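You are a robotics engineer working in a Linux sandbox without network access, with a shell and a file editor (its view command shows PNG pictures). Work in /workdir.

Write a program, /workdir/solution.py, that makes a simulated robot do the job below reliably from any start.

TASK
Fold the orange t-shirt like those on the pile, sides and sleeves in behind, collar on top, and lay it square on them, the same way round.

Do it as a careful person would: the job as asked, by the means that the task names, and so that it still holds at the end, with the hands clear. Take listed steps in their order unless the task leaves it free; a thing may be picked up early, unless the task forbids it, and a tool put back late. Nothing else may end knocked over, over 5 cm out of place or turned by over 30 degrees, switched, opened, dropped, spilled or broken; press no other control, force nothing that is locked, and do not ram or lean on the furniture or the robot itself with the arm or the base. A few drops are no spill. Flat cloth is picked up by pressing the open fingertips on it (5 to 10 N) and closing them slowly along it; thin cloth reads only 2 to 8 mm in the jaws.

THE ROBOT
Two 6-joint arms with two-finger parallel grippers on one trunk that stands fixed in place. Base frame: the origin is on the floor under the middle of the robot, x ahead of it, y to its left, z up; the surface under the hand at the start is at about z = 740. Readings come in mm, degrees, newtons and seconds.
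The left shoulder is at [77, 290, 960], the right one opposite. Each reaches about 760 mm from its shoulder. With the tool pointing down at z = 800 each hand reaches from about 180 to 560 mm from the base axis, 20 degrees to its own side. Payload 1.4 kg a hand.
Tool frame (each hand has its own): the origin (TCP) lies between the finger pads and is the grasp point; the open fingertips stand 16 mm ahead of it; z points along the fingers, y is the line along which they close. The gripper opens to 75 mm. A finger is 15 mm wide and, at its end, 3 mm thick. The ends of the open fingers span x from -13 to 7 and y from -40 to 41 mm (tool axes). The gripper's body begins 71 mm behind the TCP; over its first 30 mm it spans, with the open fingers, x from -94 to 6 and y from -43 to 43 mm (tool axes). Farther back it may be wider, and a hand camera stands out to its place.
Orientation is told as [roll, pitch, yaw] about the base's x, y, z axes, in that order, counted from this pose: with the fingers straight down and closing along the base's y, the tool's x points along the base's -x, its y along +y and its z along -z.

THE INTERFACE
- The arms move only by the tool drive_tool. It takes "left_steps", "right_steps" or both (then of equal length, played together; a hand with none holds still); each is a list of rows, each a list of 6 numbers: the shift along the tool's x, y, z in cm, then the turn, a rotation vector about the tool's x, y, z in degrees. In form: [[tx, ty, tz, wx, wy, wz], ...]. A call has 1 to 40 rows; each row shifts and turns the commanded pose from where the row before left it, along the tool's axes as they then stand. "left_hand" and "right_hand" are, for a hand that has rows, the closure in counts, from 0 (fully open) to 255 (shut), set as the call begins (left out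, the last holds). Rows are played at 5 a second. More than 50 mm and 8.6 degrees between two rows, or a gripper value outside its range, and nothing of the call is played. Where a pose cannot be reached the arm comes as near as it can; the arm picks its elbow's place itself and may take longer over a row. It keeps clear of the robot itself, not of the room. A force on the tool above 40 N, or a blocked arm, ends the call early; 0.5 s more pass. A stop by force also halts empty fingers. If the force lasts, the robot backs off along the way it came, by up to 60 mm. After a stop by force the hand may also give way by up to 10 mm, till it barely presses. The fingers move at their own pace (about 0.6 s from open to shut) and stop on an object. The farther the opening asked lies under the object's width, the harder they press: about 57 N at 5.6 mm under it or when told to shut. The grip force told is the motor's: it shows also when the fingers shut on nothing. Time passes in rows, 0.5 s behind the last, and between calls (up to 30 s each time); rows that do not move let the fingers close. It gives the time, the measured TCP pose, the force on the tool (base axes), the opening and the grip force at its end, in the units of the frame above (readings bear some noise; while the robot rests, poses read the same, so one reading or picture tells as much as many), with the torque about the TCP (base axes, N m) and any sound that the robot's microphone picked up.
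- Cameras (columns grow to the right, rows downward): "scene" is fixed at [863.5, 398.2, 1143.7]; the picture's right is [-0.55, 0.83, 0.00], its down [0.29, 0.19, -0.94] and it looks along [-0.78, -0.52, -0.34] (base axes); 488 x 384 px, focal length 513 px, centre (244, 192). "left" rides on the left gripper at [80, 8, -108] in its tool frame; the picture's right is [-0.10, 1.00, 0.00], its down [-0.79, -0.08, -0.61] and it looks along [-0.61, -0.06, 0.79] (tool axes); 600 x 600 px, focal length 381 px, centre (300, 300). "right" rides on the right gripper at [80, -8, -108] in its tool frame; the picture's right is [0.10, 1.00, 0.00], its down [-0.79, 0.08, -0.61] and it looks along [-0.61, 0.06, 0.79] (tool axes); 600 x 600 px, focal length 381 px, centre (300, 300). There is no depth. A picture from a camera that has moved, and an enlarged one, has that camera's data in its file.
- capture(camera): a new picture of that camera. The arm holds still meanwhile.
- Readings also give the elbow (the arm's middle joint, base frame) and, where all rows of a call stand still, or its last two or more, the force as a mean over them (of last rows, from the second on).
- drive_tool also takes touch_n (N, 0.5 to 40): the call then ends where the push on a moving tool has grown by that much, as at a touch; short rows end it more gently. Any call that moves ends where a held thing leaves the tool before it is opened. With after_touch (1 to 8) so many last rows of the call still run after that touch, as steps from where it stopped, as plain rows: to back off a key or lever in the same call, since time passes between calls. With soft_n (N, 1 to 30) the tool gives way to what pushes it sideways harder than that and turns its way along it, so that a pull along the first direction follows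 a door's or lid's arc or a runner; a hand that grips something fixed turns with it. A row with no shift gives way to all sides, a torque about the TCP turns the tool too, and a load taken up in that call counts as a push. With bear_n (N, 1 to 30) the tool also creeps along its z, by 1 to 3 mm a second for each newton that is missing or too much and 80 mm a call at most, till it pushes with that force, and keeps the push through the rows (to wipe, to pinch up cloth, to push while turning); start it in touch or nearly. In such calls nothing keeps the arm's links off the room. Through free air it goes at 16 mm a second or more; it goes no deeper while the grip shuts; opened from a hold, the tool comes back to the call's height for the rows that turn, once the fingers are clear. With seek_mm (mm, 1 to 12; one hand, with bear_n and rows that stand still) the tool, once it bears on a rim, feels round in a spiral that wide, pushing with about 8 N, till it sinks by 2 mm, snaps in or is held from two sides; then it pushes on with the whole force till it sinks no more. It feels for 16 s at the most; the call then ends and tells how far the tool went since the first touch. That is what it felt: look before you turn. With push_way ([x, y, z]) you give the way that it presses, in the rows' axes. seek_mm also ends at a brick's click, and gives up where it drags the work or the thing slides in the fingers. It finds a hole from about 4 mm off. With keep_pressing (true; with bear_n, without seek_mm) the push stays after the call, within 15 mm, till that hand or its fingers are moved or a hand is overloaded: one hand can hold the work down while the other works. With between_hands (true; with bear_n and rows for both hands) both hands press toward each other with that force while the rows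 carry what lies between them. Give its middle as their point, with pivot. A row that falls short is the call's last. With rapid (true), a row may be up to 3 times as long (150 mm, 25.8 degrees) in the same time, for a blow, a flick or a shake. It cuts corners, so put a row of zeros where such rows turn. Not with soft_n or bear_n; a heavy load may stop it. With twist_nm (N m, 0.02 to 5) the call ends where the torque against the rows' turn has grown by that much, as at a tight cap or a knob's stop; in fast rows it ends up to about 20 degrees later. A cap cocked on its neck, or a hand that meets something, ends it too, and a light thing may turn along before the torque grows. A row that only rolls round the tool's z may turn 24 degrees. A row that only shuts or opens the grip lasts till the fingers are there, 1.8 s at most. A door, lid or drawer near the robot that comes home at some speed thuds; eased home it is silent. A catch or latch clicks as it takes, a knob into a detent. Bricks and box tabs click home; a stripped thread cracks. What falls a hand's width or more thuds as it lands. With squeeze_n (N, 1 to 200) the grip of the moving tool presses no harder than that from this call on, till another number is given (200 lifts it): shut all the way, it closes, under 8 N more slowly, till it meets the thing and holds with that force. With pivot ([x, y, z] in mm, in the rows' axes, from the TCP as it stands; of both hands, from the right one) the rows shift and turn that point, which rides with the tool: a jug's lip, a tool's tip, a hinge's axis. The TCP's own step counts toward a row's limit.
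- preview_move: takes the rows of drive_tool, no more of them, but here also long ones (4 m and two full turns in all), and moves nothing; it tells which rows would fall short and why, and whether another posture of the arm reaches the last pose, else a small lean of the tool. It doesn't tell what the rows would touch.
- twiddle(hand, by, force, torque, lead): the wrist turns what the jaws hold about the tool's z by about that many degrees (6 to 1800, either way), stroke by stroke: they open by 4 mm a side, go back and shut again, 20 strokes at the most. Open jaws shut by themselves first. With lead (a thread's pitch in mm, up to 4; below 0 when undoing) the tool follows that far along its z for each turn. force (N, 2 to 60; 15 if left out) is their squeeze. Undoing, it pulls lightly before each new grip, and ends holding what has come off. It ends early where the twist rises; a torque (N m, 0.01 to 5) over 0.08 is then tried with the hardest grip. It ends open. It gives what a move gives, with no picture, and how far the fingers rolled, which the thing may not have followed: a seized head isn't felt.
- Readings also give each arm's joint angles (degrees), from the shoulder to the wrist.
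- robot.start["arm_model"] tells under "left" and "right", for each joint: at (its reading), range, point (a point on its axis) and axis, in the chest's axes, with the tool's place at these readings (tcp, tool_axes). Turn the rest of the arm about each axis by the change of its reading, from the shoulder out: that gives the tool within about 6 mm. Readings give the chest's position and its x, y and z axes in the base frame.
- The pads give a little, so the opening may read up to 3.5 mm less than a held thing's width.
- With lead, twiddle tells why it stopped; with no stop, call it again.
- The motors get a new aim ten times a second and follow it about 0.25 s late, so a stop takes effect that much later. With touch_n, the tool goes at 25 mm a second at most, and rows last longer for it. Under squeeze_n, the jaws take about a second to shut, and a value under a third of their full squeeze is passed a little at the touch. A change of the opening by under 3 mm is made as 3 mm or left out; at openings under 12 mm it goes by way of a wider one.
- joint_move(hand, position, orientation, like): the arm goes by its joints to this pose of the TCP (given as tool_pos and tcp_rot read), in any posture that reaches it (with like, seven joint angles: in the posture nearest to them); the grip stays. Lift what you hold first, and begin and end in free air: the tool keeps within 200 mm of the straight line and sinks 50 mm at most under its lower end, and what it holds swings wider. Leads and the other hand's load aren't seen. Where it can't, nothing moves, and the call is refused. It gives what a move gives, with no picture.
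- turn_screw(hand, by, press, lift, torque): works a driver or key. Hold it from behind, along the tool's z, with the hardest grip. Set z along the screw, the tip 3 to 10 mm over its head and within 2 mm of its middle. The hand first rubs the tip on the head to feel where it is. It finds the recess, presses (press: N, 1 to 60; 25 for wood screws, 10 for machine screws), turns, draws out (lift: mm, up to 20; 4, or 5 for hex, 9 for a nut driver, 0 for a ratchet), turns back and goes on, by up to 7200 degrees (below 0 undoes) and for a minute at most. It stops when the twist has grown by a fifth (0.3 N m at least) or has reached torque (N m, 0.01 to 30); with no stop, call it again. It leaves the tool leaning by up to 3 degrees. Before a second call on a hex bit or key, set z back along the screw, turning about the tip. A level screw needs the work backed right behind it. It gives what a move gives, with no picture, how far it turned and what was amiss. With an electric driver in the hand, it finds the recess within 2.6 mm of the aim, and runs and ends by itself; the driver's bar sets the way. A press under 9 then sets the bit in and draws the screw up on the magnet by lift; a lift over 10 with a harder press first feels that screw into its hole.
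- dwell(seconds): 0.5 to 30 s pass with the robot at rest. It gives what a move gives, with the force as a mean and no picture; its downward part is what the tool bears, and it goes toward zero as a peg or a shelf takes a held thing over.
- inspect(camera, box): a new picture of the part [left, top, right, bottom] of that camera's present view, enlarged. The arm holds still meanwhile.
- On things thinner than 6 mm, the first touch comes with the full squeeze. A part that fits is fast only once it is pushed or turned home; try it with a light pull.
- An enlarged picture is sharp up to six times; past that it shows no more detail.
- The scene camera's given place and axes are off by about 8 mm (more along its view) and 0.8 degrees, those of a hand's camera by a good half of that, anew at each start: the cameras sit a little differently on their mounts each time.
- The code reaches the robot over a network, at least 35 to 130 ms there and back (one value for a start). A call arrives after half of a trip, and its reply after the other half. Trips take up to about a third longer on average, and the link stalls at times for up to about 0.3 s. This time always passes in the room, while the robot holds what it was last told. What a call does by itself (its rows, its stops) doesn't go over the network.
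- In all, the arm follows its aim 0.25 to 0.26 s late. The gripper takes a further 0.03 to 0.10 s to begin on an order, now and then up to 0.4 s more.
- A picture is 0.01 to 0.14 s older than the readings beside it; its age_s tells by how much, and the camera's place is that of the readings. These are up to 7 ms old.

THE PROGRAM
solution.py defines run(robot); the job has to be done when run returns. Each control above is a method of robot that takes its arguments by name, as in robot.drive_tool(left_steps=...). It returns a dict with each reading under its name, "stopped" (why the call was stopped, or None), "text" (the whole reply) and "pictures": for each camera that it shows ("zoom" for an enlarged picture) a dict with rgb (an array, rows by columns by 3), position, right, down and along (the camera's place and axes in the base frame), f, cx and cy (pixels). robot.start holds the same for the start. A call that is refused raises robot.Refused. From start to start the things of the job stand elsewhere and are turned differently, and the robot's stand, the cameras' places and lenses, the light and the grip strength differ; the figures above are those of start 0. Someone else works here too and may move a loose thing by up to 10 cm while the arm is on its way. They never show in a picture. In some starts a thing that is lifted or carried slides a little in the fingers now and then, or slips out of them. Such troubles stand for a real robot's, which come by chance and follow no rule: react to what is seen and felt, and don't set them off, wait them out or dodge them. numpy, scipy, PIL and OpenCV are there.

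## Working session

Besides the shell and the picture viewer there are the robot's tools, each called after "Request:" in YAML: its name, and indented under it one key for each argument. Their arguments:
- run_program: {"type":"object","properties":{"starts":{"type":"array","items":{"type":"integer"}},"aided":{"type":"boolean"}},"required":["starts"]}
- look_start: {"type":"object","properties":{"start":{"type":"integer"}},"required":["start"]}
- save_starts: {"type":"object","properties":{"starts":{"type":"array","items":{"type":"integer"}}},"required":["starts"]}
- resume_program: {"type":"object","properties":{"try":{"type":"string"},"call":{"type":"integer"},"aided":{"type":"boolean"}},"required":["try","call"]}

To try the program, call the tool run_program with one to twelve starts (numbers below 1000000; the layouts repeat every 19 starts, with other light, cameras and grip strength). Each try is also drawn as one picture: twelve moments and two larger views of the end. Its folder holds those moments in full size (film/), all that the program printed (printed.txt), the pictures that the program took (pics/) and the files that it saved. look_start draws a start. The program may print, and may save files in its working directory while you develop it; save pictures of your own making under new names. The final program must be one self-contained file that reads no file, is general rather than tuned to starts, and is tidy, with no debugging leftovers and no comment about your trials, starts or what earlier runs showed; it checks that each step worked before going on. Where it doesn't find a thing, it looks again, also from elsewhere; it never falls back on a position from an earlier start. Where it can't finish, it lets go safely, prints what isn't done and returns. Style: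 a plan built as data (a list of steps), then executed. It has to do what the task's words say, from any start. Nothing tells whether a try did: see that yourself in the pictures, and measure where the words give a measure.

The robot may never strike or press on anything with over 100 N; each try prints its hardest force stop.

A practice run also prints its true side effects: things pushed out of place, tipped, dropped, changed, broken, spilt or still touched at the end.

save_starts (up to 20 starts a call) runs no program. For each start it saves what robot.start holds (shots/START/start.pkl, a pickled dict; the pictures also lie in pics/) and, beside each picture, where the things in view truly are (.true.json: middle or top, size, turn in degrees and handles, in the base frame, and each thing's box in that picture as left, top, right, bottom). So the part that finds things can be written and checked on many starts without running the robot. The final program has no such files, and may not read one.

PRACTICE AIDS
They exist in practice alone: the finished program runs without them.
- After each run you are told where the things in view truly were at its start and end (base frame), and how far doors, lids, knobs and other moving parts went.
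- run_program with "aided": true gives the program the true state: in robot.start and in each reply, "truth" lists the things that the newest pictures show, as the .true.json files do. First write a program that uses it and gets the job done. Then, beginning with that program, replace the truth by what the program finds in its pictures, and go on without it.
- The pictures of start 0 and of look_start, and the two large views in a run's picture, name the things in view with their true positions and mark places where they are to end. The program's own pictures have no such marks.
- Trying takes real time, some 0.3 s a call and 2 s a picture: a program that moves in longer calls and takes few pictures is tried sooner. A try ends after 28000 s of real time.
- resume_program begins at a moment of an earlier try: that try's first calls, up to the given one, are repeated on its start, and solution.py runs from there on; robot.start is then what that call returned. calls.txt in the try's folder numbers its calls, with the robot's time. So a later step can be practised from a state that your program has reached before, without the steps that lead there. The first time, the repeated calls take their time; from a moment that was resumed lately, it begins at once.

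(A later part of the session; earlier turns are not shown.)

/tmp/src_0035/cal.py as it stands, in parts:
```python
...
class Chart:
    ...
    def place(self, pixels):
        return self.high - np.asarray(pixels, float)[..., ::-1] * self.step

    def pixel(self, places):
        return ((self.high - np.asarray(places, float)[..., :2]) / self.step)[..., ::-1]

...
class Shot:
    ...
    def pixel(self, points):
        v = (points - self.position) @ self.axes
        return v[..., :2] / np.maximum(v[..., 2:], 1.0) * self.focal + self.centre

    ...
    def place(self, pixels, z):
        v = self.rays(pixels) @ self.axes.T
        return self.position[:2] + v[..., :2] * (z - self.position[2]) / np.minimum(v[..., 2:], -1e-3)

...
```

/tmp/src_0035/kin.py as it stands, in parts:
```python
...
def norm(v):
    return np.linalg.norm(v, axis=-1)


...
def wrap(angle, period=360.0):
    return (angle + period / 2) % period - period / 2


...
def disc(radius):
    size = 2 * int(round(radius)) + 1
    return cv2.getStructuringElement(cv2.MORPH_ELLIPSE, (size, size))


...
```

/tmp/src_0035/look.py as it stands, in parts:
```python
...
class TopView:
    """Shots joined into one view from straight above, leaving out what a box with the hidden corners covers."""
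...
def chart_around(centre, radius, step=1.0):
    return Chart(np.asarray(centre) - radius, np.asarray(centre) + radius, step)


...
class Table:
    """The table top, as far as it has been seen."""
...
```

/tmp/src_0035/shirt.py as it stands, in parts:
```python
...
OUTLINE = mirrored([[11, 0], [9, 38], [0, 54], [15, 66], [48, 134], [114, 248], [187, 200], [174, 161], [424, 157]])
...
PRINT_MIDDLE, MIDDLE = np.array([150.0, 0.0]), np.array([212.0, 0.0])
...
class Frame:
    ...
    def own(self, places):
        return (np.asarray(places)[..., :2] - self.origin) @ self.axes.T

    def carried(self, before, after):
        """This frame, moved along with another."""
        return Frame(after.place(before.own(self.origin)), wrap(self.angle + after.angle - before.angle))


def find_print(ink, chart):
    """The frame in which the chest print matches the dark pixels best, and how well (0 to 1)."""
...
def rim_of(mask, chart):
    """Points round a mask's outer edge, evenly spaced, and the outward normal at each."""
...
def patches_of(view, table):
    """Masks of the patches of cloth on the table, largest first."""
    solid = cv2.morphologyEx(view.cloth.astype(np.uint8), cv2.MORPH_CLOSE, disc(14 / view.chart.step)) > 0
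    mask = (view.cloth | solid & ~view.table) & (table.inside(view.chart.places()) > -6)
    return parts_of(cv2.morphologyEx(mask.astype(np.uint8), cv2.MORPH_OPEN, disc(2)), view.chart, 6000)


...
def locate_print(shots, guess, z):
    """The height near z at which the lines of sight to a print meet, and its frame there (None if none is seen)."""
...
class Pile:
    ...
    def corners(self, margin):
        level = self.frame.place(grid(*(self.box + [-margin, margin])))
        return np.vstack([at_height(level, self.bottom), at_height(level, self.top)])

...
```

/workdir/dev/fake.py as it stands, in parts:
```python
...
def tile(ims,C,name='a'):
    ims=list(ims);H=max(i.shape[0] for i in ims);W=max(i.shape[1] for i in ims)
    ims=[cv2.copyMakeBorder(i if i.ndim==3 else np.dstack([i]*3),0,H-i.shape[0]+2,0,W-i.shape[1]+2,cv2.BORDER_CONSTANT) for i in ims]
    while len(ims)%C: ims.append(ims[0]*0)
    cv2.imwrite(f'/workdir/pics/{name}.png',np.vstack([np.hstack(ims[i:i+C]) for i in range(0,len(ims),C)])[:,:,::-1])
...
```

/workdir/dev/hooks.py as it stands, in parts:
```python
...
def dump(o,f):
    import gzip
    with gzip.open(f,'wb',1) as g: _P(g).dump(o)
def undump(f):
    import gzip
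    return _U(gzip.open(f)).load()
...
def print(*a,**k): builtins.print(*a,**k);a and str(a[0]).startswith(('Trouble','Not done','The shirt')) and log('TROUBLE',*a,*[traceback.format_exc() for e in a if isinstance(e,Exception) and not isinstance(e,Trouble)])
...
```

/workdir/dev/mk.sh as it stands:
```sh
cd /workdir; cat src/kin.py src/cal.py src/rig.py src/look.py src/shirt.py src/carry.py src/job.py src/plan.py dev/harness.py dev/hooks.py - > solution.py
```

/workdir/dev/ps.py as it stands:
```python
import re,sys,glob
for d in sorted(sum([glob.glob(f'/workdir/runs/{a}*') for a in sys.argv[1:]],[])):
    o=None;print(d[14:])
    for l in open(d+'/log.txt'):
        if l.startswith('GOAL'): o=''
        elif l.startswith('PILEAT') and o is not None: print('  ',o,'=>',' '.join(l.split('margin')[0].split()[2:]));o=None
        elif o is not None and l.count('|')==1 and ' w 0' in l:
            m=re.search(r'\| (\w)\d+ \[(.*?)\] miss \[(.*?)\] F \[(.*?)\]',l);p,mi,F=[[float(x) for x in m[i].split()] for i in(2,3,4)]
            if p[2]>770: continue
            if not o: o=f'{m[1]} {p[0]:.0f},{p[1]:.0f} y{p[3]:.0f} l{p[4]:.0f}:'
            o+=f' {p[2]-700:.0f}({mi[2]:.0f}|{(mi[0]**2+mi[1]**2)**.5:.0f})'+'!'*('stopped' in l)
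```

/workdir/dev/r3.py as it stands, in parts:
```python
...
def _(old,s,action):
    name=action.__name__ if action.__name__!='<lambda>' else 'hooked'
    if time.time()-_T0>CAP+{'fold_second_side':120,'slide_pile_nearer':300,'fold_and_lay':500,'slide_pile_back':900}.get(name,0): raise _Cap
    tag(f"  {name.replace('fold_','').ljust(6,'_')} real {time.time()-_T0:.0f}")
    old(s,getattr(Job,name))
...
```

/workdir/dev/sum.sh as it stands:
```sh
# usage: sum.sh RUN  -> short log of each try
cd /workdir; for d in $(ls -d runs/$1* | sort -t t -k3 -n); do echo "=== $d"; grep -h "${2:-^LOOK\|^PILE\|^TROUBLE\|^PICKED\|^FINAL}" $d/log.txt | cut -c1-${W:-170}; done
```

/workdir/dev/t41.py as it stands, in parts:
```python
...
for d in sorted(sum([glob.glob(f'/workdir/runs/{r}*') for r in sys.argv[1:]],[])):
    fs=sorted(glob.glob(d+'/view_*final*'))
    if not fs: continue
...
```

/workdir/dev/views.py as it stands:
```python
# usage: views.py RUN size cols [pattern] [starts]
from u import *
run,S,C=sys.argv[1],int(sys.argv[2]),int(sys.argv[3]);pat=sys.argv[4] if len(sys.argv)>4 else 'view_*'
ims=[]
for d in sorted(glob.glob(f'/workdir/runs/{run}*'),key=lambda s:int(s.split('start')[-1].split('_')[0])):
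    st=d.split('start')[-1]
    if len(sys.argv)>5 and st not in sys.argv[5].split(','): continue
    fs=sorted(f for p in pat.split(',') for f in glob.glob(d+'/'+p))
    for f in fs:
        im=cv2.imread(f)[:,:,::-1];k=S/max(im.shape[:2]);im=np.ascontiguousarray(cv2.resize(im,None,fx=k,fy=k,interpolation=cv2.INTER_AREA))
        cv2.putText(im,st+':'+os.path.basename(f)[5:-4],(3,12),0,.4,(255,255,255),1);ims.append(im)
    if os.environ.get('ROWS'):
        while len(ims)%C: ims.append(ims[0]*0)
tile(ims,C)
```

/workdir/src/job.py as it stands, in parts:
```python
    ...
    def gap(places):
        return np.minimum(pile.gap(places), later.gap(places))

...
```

```bash
cd /workdir; W=150 sh dev/sum.sh 046 '^PILE\|^TROUBLE\|^DONE\|^PACKET'; for d in runs/046*; do echo $d $(grep '^##' $d/log.txt | awk '{printf "%s ", substr($2,1,3)} END{print $4}'); done
```

```text
=== runs/046_start1140
PILE [ 468.4 -340.1] 3.5 [  2.  224.5 -92.   93.3] 774.9 table 739.6 WORK [470. 110.] 16.0
PACKET 0.52 rise 35 [-8.6 -4.4] 2.0 out 8 collar/right [3.8 8.1] fold/left [4.3 6.9]
TROUBLE The shirt lies folded on the pile.
=== runs/046_start1141
PILE [ 775.9 -141. ] 47.0 [  4.5 225.5 -92.   92. ] 777.1 table 740.8 WORK [490. 150.] 16.0
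PILEAT pushed [612.6 -82. ] 38.0 margin 81 off [-163.3   59. ]
PACKET 0.59 rise 36 [-10.6 -10.1] 0.5 out 12 collar/right [11.6  5.2] fold/left [5.7 7.1]
PILEAT pushed [ 672.7 -121.1] 53.0 margin 5 off [-103.2   19.9]
PILEAT pushed [ 719.1 -163.4] 40.0 margin -38 off [-56.8 -22.4]
PILEAT pushed [ 765.2 -138.1] 45.0 margin -65 off [-10.7   2.9]
PACKET 0.6 rise 37 [ -9.5 -11.3] 0.5 out 8 collar/right [7.6 6.1] fold/left [8.3 7.6]
TROUBLE The shirt lies folded on the pile.
=== runs/046_start1142
PILE [ 493.6 -220. ] -2.0 [  2.5 226.  -89.3  89.7] 775.8 table 739.5 WORK [500. 130.] 16.0
PACKET 0.6 rise 37 [-14.8  -2.6] 1.5 out 10 collar/right [10.4 -0.2] fold/left [2.8 5.9]
TROUBLE The shirt lies folded on the pile.
=== runs/046_start1143
PILE [ 451.8 -262.8] 0.0 [  3.  224.5 -90.7  91.3] 775.2 table 740.1 WORK [470. 110.] 16.0
PACKET 0.42 rise 33 [-15.3   5.5] -0.5 out 8 collar/right [7.6 2.6] fold/left [6.6 7.3]
TROUBLE The shirt lies folded on the pile.
=== runs/046_start1144
PILE [ 779.1 -139.8] 47.0 [  4.5 225.  -92.7  92. ] 774.9 table 739.9 WORK [490. 150.] 16.0
PILEAT pushed [612.8 -79.7] 40.5 margin 80 off [-166.3   60.1]
PACKET 0.88 rise 30 [-3.9  1.5] -5.5 out 18 collar/right [ 8.2 11.4] fold/left [ 6.2 17.5]
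PILEAT pushed [ 681.1 -116.2] 53.0 margin 2 off [-98.   23.6]
PILEAT pushed [ 732. -159.] 43.0 margin -49 off [-47.1 -19.2]
PILEAT pushed [ 773.3 -139.3] 42.0 margin -67 off [-5.8  0.5]
PACKET 1.07 rise 31 [-4.7  1.6] -5.5 out 21 collar/right [ 7.3 11.6] fold/left [10.1 21.4]
TROUBLE The shirt lies folded on the pile.
=== runs/046_start1145
PILE [ 460.2 -344.7] 2.0 [  1.5 225.5 -91.   93.3] 775.8 table 740.9 WORK [470. 110.] 16.0
PACKET 0.76 rise 39 [-17.6 -12.7] -5.5 out 12 collar/right [11.8  6.2] fold/left [ 6.  -4.2]
TROUBLE The shirt lies folded on the pile.
=== runs/046_start1146
PILE [ 451.6 -206.2] 2.0 [  3.  226.5 -91.3  92.7] 775.0 table 739.9 WORK [470. 120.] 16.0
PACKET 0.76 rise 38 [-15.3   4. ] -2.0 out 15 collar/right [8.7 4.9] fold/left [ 3.  15.2]
TROUBLE The shirt lies folded on the pile.
=== runs/046_start1147
PILE [ 462.7 -344.8] 3.5 [  1.5 224.5 -93.7  90.7] 776.3 table 739.1 WORK [470. 110.] 16.0
PACKET 1.14 rise 31 [-9.7 14.7] -1.5 out 23 collar/right [9.1 4.7] fold/left [ 5.3 22.7]
PACKET 1.12 rise 37 [-15.4  21.9] -3.5 out 22 collar/right [ 6.6 -0.7] fold/left [ 8.5 22.4]
TROUBLE The shirt lies folded on the pile.
=== runs/046_start1148
PILE [ 452.  -351.5] 2.0 [  3.  224.5 -91.   92. ] 775.3 table 738.5 WORK [470. 110.] 16.0
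PACKET 0.94 rise 39 [-17.1  -3.8] -2.5 out 19 collar/right [14.  18.9] fold/left [3.8 4.1]
TROUBLE The shirt lies folded on the pile.
=== runs/046_start1149
PILE [ 500.  -301.1] 2.0 [  1.5 225.5 -91.7  93. ] 775.5 table 740.8 WORK [490. 120.] 16.0
PACKET 0.61 rise 37 [-0.1 -9.1] -3.5 out 12 collar/right [1.8 3.2] fold/left [ 6.1 11.9]
TROUBLE The shirt lies folded on the pile.
=== runs/046_start1150
PILE [ 458.6 -296. ] 3.5 [  3.  223.5 -90.3  91. ] 776.3 table 741.2 WORK [470. 110.] 16.0
PACKET 0.88 rise 41 [9.2 1.9] 3.5 out 12 collar/right [-8.8 11.6] fold/left [11.  -1.5]
TROUBLE The shirt lies folded on the pile.
=== runs/046_start1151
PILE [ 128.6 -569.9] -46.0 [  9.  218.5 -89.   86.3] 782.5 table 739.3 WORK [ 520. -150.] -16.0
PILEAT pushed [ 178.6 -504.7] -33.5 margin -62 off [50.  65.2]
PILEAT pushed [ 218.4 -429. ] -21.0 margin -75 off [ 89.8 141. ]
PILEAT pushed [ 253.9 -359.4] -4.0 margin -61 off [125.2 210.5]
PILEAT pushed [ 267.8 -356.7] -4.5 margin -51 off [139.2 213.2]
TROUBLE Trouble: the fingers ride up on the lowest shirt
PILEAT pushed [ 264.6 -369.5] -7.0 margin -50 off [135.9 200.4]
PILEAT pushed [ 279.  -340.1] -8.5 margin -45 off [150.4 229.9]
PILEAT pushed [ 346.6 -355.9] -11.5 margin 21 off [218. 214.]
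PACKET 1.42 rise 30 [ 0.3 12.7] -0.5 out 28 collar/right [-2.3  4.1] fold/left [11.5 28.4]
PILEAT pushed [ 255.4 -352.1] -17.5 margin -73 off [126.8 217.8]
PILEAT pushed [ 213.6 -416.1] -29.0 margin -68 off [ 84.9 153.8]
PILEAT pushed [ 165.9 -471.5] -44.5 margin -80 off [37.3 98.4]
PILEAT pushed [ 124.7 -541.8] -44.5 margin -105 off [-3.9 28.1]
DONE capped
runs/046_start1140 sur fin spr spr spr spr spr spr fir spr fir sec and 2499
runs/046_start1141 sur fin spr spr spr spr fir sec sli and sli sli sli 1861
runs/046_start1142 sur fin spr spr spr spr fir spr fir sec and 1897
runs/046_start1143 sur fin spr spr spr spr fir sec and 1420
runs/046_start1144 sur fin spr spr spr spr fir sec sli and sli sli sli 2219
runs/046_start1145 sur fin spr spr spr fir sec and 1145
runs/046_start1146 sur fin spr spr spr spr spr fir sec and 1773
runs/046_start1147 sur fin spr spr spr fir sec and fin spr spr spr spr spr fir sec and 2967
runs/046_start1148 sur fin spr spr spr spr spr fir sec and 1496
runs/046_start1149 sur fin spr spr spr spr spr spr fir sec and 1964
runs/046_start1150 sur fin spr spr fir sec and 1116
runs/046_start1151 sur fin spr spr spr spr spr spr fir sec sli sli sli sli sli sli sli and fin sli sli sli sli spr spr spr 2928
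```

```bash
cd /workdir; cat > dev/fin.py <<'E'
import sys,glob,cv2,numpy as np
ims=[]
for d in sorted(sum([glob.glob(f'/workdir/runs/{a}*') for a in sys.argv[1].split(',')],[])):
    fs=sorted(glob.glob(d+'/'+(sys.argv[3] if len(sys.argv)>3 else 'view_*final*')))
    for f in fs[-1:] if len(sys.argv)<5 else fs:
        im=cv2.imread(f);h=im.shape[0];c=int(h*.1);im=im[c:h-c,c:h-c];S=int(sys.argv[2]);im=cv2.resize(im,(S,S),interpolation=cv2.INTER_AREA);cv2.putText(im,d[-4:],(4,18),0,.6,(255,255,255),2);ims.append(im)
C=1600//S
while len(ims)%C: ims.append(ims[0]*0)
cv2.imwrite('/workdir/pics/a.png',np.vstack([np.hstack(ims[i:i+C]) for i in range(0,len(ims),C)]))
E
python3 dev/fin.py 046 400; ls runs/046_start1140/film; python3 -c "
import cv2;print(cv2.imread('/workdir/runs/046_start1140/film.png').shape)"
```

```text
00_0s.png
01_21s.png
02_51s.png
03_69s.png
04_99s.png
05_117s.png
06_161s.png
07_194s.png
08_246s.png
09_297s.png
10_377s.png
11_430s.png
(1000, 1280, 3)
```

View /workdir/pics/a.png

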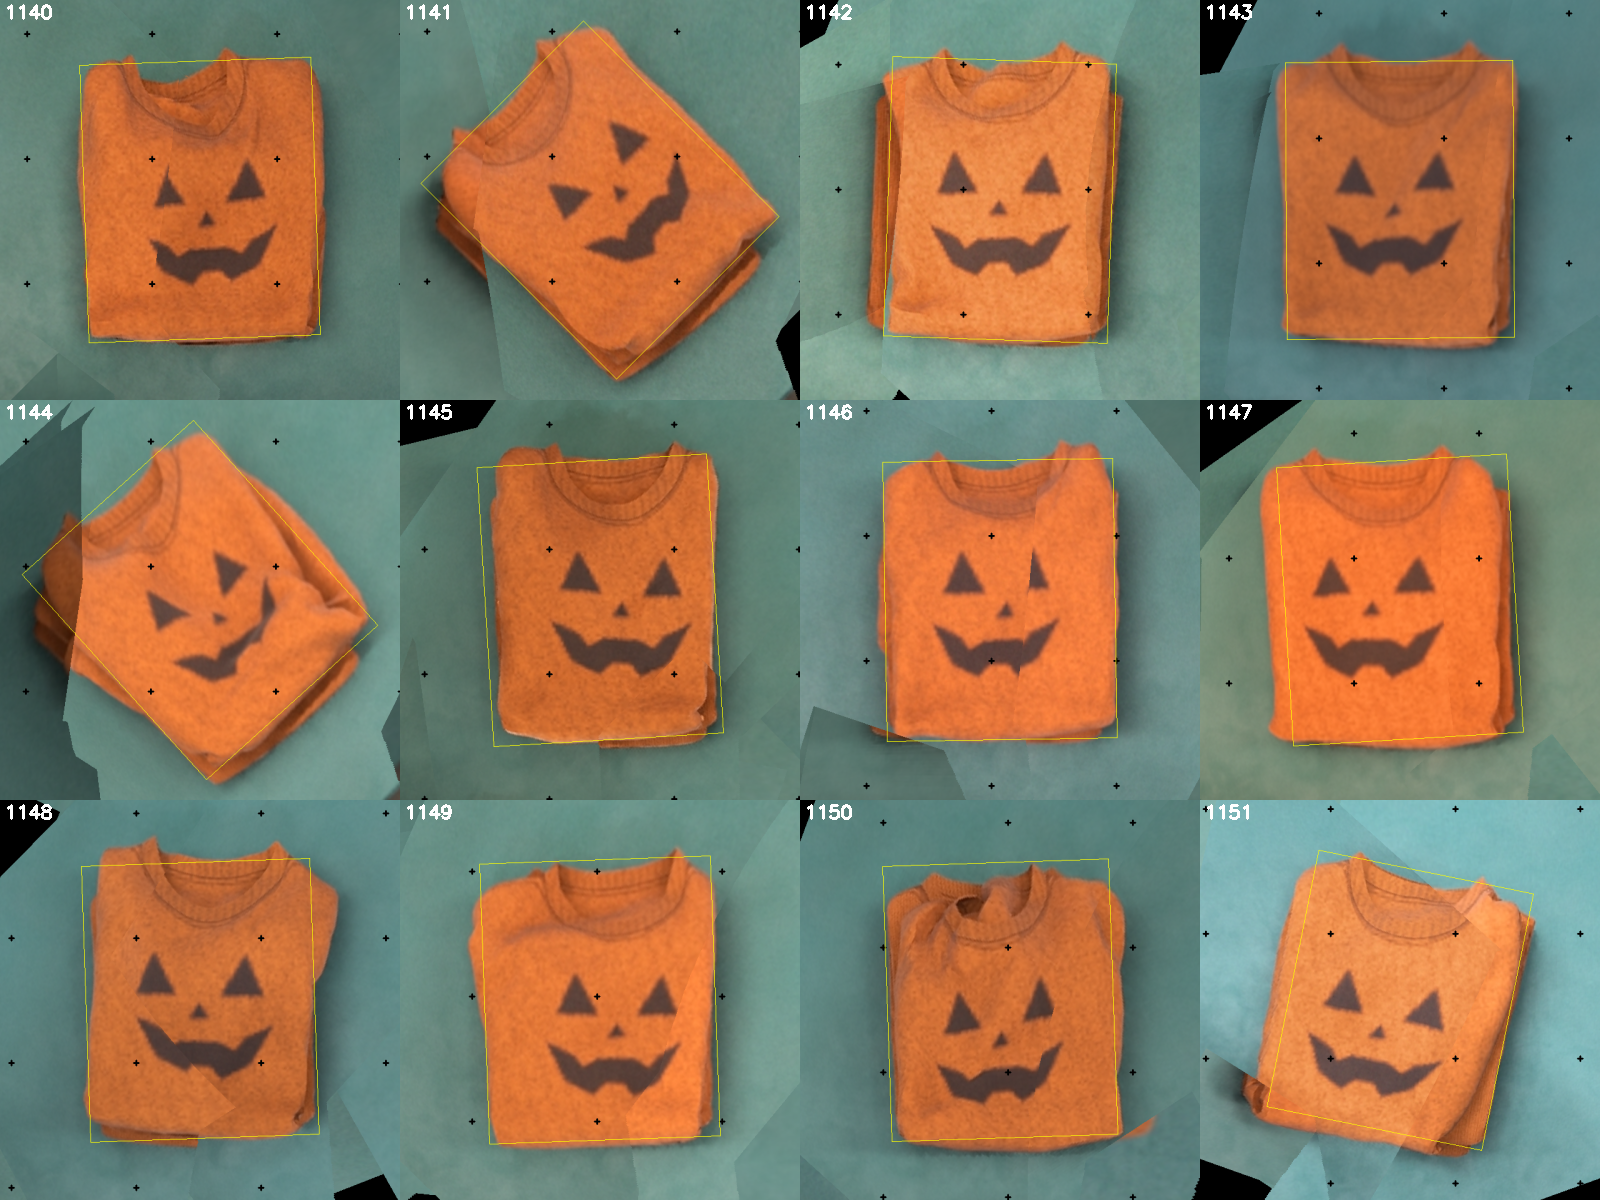

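```bash
cd /workdir; cat > dev/ends.py <<'E'
import sys,glob,cv2,numpy as np
ims=[]
for s in sys.argv[2:]:
    im=cv2.imread(glob.glob(f'/workdir/runs/{sys.argv[1]}_start{s}/film.png')[0])[-480:].copy();cv2.putText(im,s,(4,470),0,.8,(255,255,255),2);ims.append(im)
cv2.imwrite('/workdir/pics/a.png',np.vstack(ims))
E
python3 dev/ends.py 046 1144 1150 1148
```

```text
(no output)
```

View /workdir/pics/a.png

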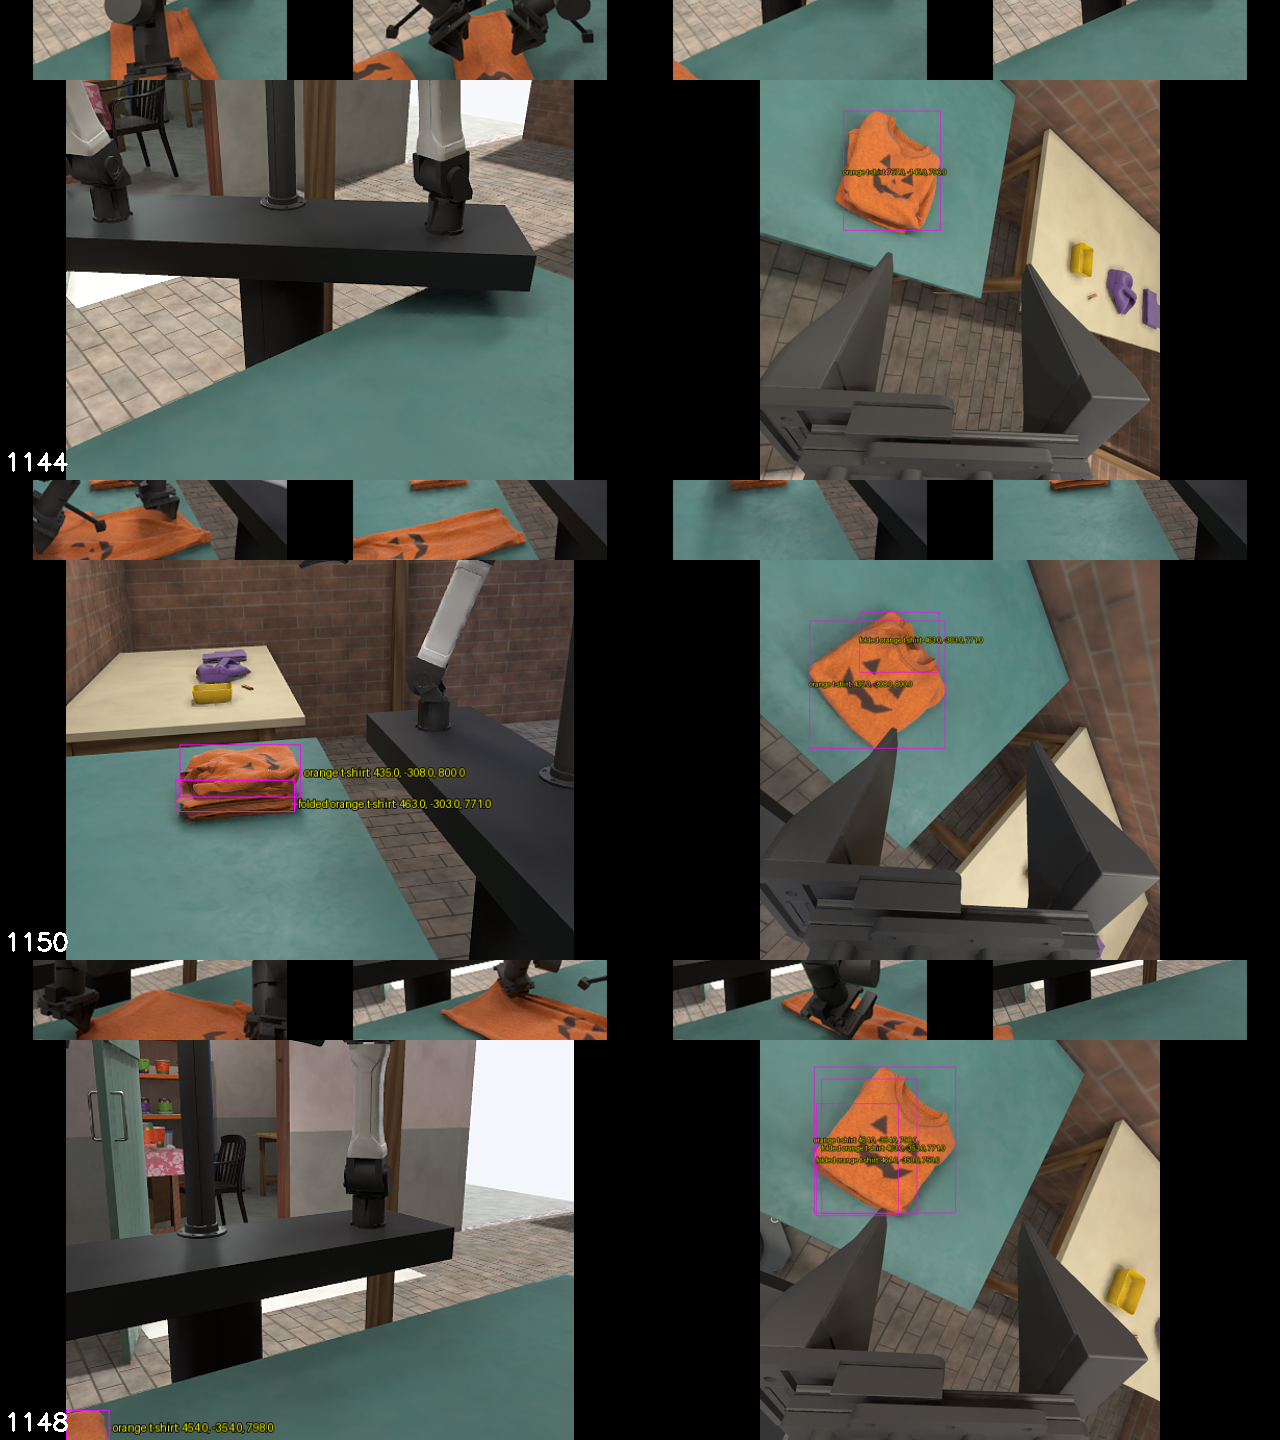

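```bash
cd /workdir; sed -i 's/c=int(h\*.1)/c=int(h*float(__import__("os").environ.get("C",.1)))/' dev/fin.py; C=.18 python3 dev/fin.py 046 400 'view_*second*'
```

```text
(no output)
```

View /workdir/pics/a.png

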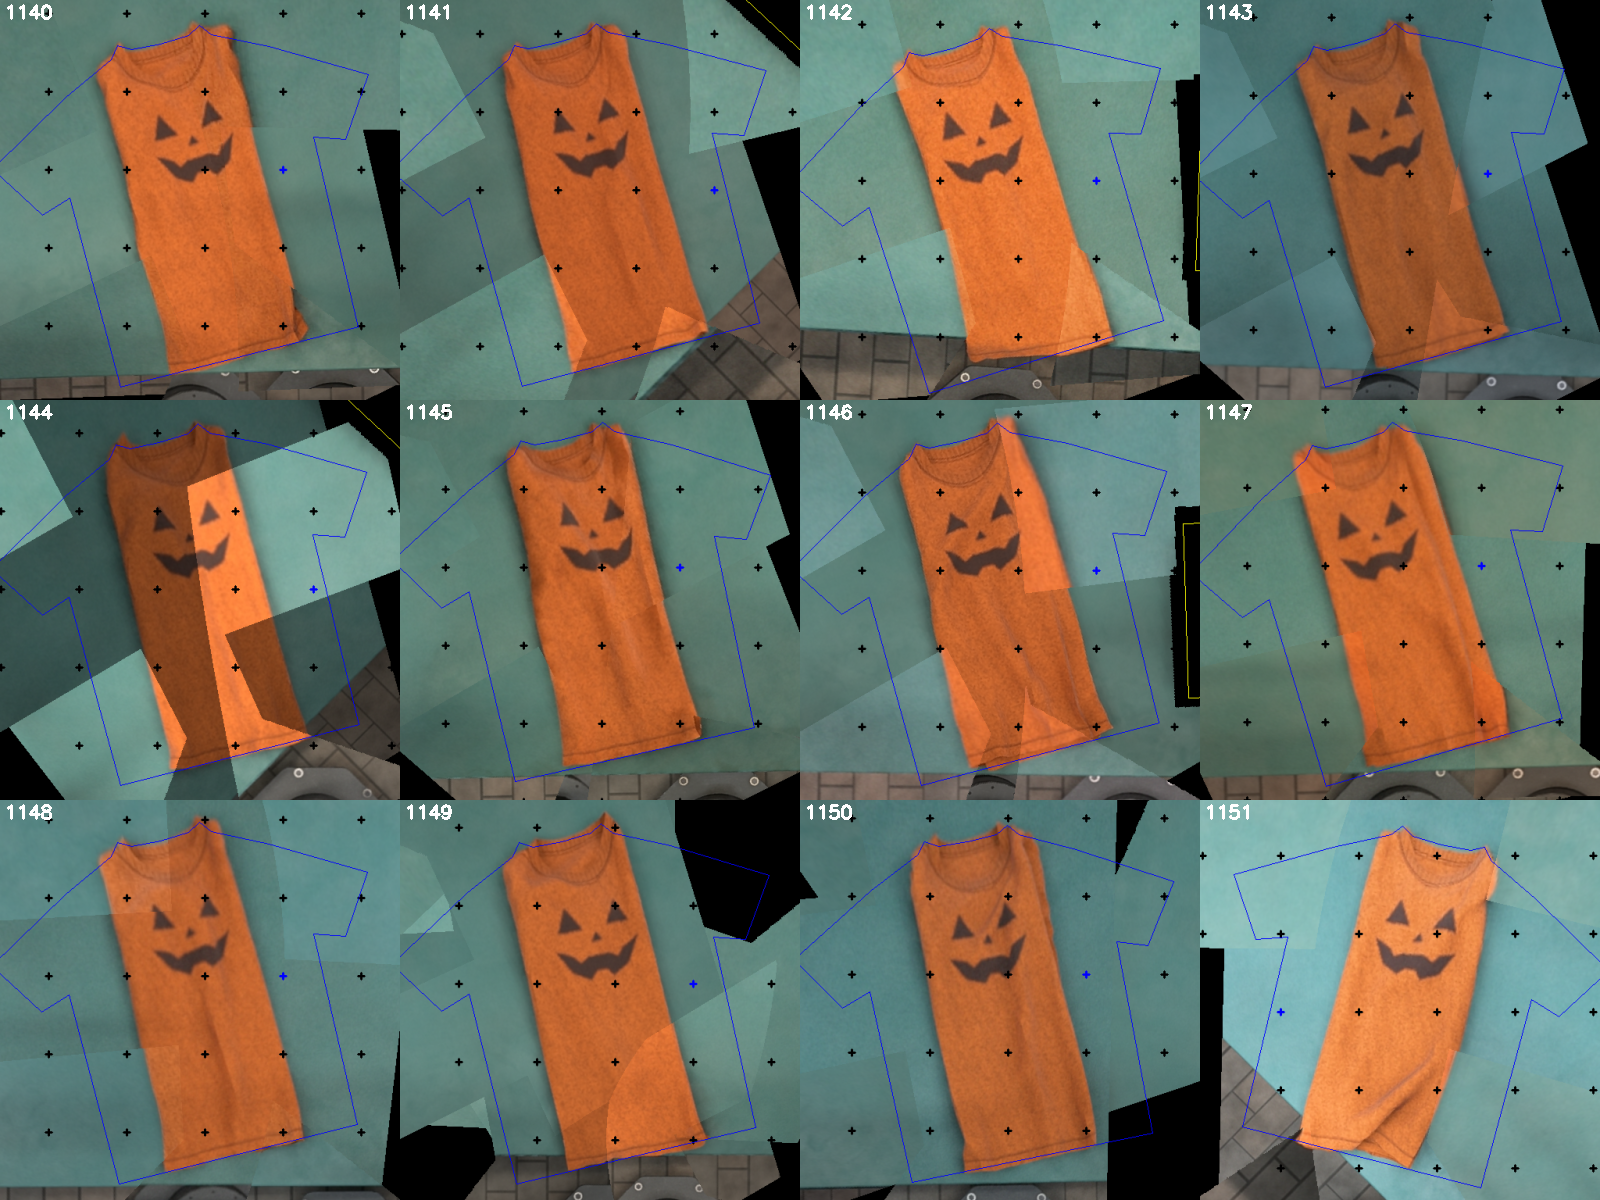

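```bash
cd /workdir/dev; sh mk.sh </dev/null; cat > t51.py <<'E'
from fake import *
import glob,sys,re
out=[]
for d in sorted(sum([glob.glob(f'/workdir/runs/{a}*') for a in sys.argv[1:]],[])):
    for f in sorted(glob.glob(d+'/view_*final.png')):
        call=int(re.search(r'_(\d+)final',f)[1])
        try: job,_,tr=undump(f'{d}/state_{call:03d}.pkl')
        except Exception as e: print(d,e);continue
        if not hasattr(job,'strip'): continue
        for s in job.final: s.rgb=cv2.imread(s.file)
        out.append((d[14:17]+':'+d.split('start')[1]+':'+str(call),job.final,job.pile,job.strip,job.table.depth,tr))
dump(out,'/tmp/finals.pkl');print(len(out))
E
python3 t51.py 036 037 038 039 040 041 046; cat > t52.py <<'E'
from fake import *
ims=[]
for name,shots,pile,strip,depth,tr in undump('/tmp/finals.pkl'):
    t=Table.__new__(Table);t.depth=depth
    height,tp=locate_print(shots,pile.middle,pile.top+30)
    if tp is None: print(name,'none');continue
    frame=strip.frame.carried(strip.print_frame,tp);view=TopView(shots,chart_around(pile.middle,260),pile.top+18)
    rim=rim_of(patches_of(view,t)[0],view.chart)[0];o=pile.frame.own(rim)
    collar,chest=pile.frame.own(frame.place([OUTLINE[0],PRINT_MIDDLE]))-[OUTLINE[0],PRINT_MIDDLE]
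    sc=[]
    for s in shots:
        v=TopView([s],chart_around(pile.middle,200),height);nc=cv2.erode(cv2.dilate(v.cloth.astype(np.uint8),disc(20)),disc(28))>0;sc.append(round(find_print(v.ink&nc,v.chart)[1],2))
    print(name.ljust(13),'rise',round(height-pile.top),'ang',round(wrap(frame.angle-pile.frame.angle)),'collar',round(collar[1]),'chest',chest.round().astype(int),'out',round(pile.gap(rim).max()),'c/r',(pile.box[:,0]-o.min(0)).round().astype(int),'f/l',(o.max(0)-pile.box[:,1]).round().astype(int),'score',max(sc))
    s=min(shots,key=lambda s:norm(s.position[:2]-pile.middle));v=TopView([s],chart_around(pile.middle,200,1),pile.top+22);im=v.rgb.copy()
    cv2.polylines(im,[v.chart.pixel(pile.corners(0)[[0,1,3,2]]).astype(np.int32)],True,(255,255,0),1)
    im=cv2.warpAffine(im,cv2.getRotationMatrix2D((200,200),-pile.frame.angle,1),(400,400))[60:340,75:325].copy();cv2.putText(im,name,(2,12),0,.45,(255,255,255),1);ims.append(im)
tile(ims,8)
E
python3 t52.py
```

```text
40
038:1045:111  rise 38 ang 5 collar 10 chest [ 8 -1] out 18 c/r [-4 11] f/l [ 7 18] score 0.92
038:1046:124  rise 41 ang -4 collar -11 chest [ 4 -1] out 17 c/r [ 1 17] f/l [10 12] score 0.95
038:1048:136  rise 32 ang 0 collar 0 chest [8 1] out 11 c/r [-4  6] f/l [11  1] score 0.98
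038:1049:142  rise 37 ang -1 collar -7 chest [ 5 -5] out 15 c/r [ 0 15] f/l [15  5] score 0.96
038:1055:102  rise 46 ang 0 collar 7 chest [16  7] out 11 c/r [-12  -1] f/l [ 7 11] score 0.88
038:1062:164  rise 40 ang -8 collar -24 chest [12 -4] out 26 c/r [-7 26] f/l [12 13] score 0.91
039:1064:161  rise 36 ang -1 collar 1 chest [12  4] out 16 c/r [-2 16] f/l [9 3] score 0.95
039:1065:120  rise 37 ang -2 collar -10 chest [ 9 -4] out 21 c/r [-4 15] f/l [21 12] score 0.94
039:1065:142  rise 36 ang -2 collar -9 chest [ 9 -4] out 15 c/r [-7 11] f/l [15 13] score 0.94
039:1066:170  rise 37 ang 1 collar 15 chest [-10  12] out 16 c/r [12 -1] f/l [ 7 16] score 0.97
039:1074:100  rise 41 ang 1 collar 14 chest [24 12] out 18 c/r [-10   5] f/l [18 17] score 0.95
039:1080:156  rise 34 ang -2 collar -2 chest [-2  2] out 11 c/r [11  7] f/l [7 1] score 0.97
040:1085:153  rise 35 ang -5 collar -11 chest [0 0] out 10 c/r [10  5] f/l [8 2] score 0.98
040:1087:177  rise 35 ang -7 collar -25 chest [15 -7] out 23 c/r [-8 19] f/l [23  3] score 0.91
040:1093:142  rise 37 ang 2 collar 11 chest [4 5] out 12 c/r [ 1 -2] f/l [ 7 12] score 0.97
040:1100:262  rise 40 ang -6 collar -20 chest [16 -6] out 22 c/r [-8 22] f/l [22  3] score 0.95
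040:1100:276  rise 40 ang -7 collar -22 chest [15 -6] out 25 c/r [-7 25] f/l [21  7] score 0.94
041:1103:111  rise 35 ang -5 collar -7 chest [13  6] out 14 c/r [-2 11] f/l [14 12] score 0.97
041:1103:133  rise 34 ang -5 collar -6 chest [12  7] out 17 c/r [ 0 11] f/l [17 13] score 0.97
041:1106:194  rise 39 ang -6 collar -15 chest [11 -1] out 20 c/r [-6 17] f/l [14 20] score 0.86
041:1106:216  rise 40 ang -6 collar -14 chest [15  0] out 23 c/r [-9 23] f/l [18 18] score 0.86
041:1113:289  rise 31 ang -34 collar -96 chest [ 34 -18] out 105 c/r [-14 105] f/l [40 30] score 0.87
041:1117:230  rise 33 ang -7 collar -15 chest [-11   2] out 20 c/r [ 8 20] f/l [ 9 19] score 0.89
041:1117:252  rise 34 ang -7 collar -15 chest [-10   2] out 28 c/r [ 5 28] f/l [12 13] score 0.91
041:1119:215  rise 39 ang 1 collar 20 chest [16 18] out 21 c/r [-2  8] f/l [10 21] score 0.9
046:1140:194  rise 35 ang -2 collar 2 chest [-5  7] out 8 c/r [4 8] f/l [4 7] score 0.98
046:1141:129  rise 36 ang -3 collar -6 chest [-3  0] out 12 c/r [12  5] f/l [6 7] score 0.97
046:1141:168  rise 37 ang -3 collar -8 chest [-2 -1] out 8 c/r [8 6] f/l [8 8] score 0.96
046:1142:166  rise 37 ang 2 collar 3 chest [-6 -2] out 10 c/r [10  0] f/l [3 6] score 0.97
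046:1143:125  rise 33 ang 0 collar 8 chest [-4  8] out 8 c/r [8 3] f/l [7 7] score 0.95
046:1144:141  rise 30 ang -3 collar 2 chest [3 9] out 18 c/r [ 8 11] f/l [ 6 18] score 0.83
046:1144:180  rise 31 ang -3 collar 2 chest [ 2 10] out 21 c/r [ 7 12] f/l [10 21] score 0.81
046:1145:112  rise 39 ang -3 collar -8 chest [-9  0] out 12 c/r [12  6] f/l [ 6 -4] score 0.98
046:1146:149  rise 38 ang -2 collar -3 chest [-4  2] out 15 c/r [9 5] f/l [ 3 15] score 0.97
046:1147:117  rise 31 ang -4 collar 5 chest [ 0 14] out 23 c/r [9 5] f/l [ 5 23] score 0.97
046:1147:257  rise 37 ang -5 collar 2 chest [-7 14] out 22 c/r [ 7 -1] f/l [ 8 22] score 0.98
046:1148:140  rise 39 ang -3 collar -3 chest [-7  5] out 19 c/r [14 19] f/l [4 4] score 0.98
046:1149:165  rise 37 ang -2 collar -2 chest [3 4] out 12 c/r [2 3] f/l [ 6 12] score 0.99
046:1150:101  rise 41 ang 0 collar 1 chest [13  1] out 12 c/r [-9 12] f/l [11 -1] score 0.94
046:1151:270  rise 30 ang -4 collar 3 chest [ 9 13] out 28 c/r [-2  4] f/l [11 28] score 0.97
```

View /workdir/pics/a.png

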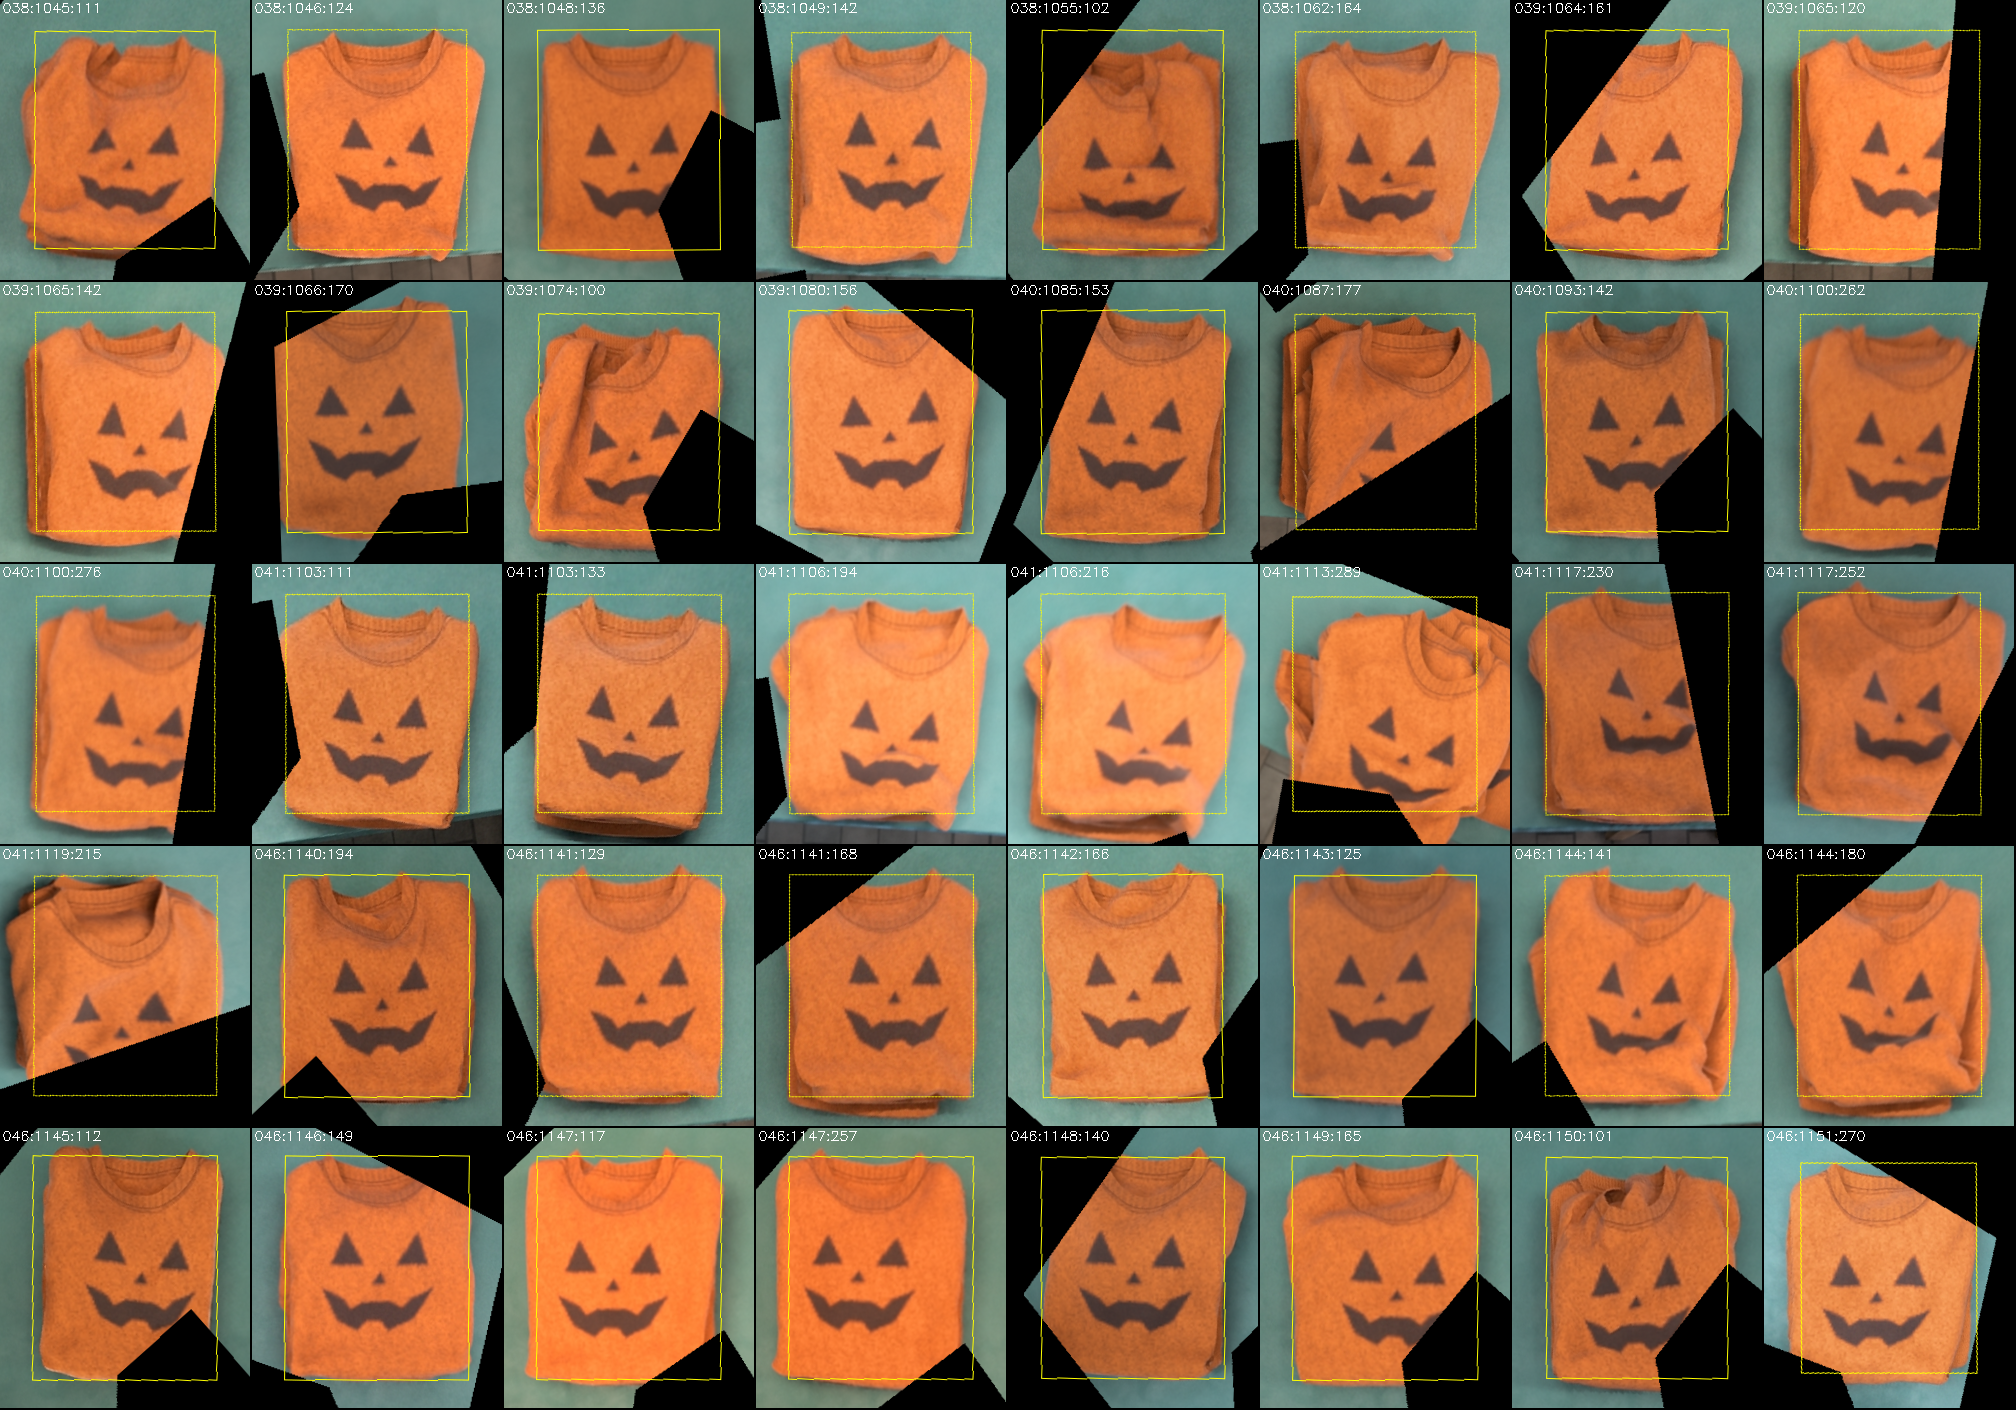

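```bash
cd /workdir; python3 dev/ps.py 046_start1151 046_start1141 046_start1144; grep GOAL runs/046_start1151/log.txt; cd dev; ROWS=1 python3 views.py 046_start1151 160 12 'view_*slid*'; cp ../pics/a.png ../pics/b.png; ROWS=1 python3 views.py 046 150 13 'view_*spread*,view_*first*,view_*find*'
```

```text
046_start1141
   r 698,-144 y120 l-5: 69(-56|31) => [612.6 -82. ] 38.0
   l 483,-29 y20 l43: 40(-11|6) 53(1|1) 42(4|4) 42(4|1) => [ 672.7 -121.1] 53.0
   r 569,-56 y70 l24: 39(-10|6) 57(-4|3) 47(-2|9) 40(5|1) => [ 719.1 -163.4] 40.0
   r 595,-235 y-50 l23: 37(-8|4) 56(-3|2) 49(-3|2) 39(6|3) => [ 765.2 -138.1] 45.0
046_start1144
    => [612.8 -79.7] 40.5
   l 483,-33 y20 l44: 43(-15|8) 54(1|1) 46(0|2) 46(1|2) => [ 681.1 -116.2] 53.0
   r 576,-54 y70 l23: 40(-12|4) 54(-1|1) 48(-3|7) 42(3|4) => [ 732. -159.] 43.0
   r 613,-239 y-30 l43: 39(-11|6) 57(-5|3) 51(-6|6) 42(3|2) => [ 773.3 -139.3] 42.0
046_start1151
   r 63,-671 y-40 l43: 49(-13|1) 65(-1|2) 53(3|0) 55(1|2) => [ 178.6 -504.7] -33.5
   r 135,-617 y-25 l43: 47(-10|1) 64(-2|1) 51(3|2) 53(1|2) => [ 218.4 -429. ] -21.0
   r 166,-531 y-13 l34: 45(-7|2) 60(0|2) 51(1|3) 52(0|2) => [ 253.9 -359.4] -4.0
   r 114,-407 y-196 l27: 44(-6|11) 65(-6|3) 62(-11|8) => [ 267.8 -356.7] -4.5
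   l 305,-242 y-19 l24: 42(-15|8) 56(-2|2) 48(-3|2) 44(1|3) => [ 264.6 -369.5] -7.0
   r 184,-475 y-7 l13: 42(-4|2) 57(1|1) 48(2|3) 48(1|1) => [ 279. -340.1] -8.5
    => [ 346.6 -355.9] -11.5
   r 479,-361 y-12 l-2: 39(-4|1) 55(-2|0) 42(3|5) 45(0|3) => [ 255.4 -352.1] -17.5
   r 335,-253 y0 l-9: 41(-3|1) 55(0|1) 44(3|5) 47(0|1) => [ 213.6 -416.1] -29.0
   r 293,-325 y-64 l43: 42(-4|1) 55(2|3) 47(2|3) 48(0|2) => [ 165.9 -471.5] -44.5
   r 217,-361 y-74 l24: 42(-4|4) 58(-1|4) 47(1|5) 48(1|1) => [ 124.7 -541.8] -44.5
GOAL [ 343.6 -329.9] -14
GOAL [ 358.6 -324.7] -14
GOAL [ 368.4 -334. ] -14
GOAL [ 353.9 -369.4] -14
GOAL [ 352.8 -376.7] -14
GOAL [ 359.6 -369.5] -14
GOAL [ 359.  -360.1] -14
GOAL [ 128.6 -569.9] -46
GOAL [ 128.6 -569.9] -46
GOAL [ 128.6 -569.9] -46
GOAL [ 128.6 -569.9] -46
```

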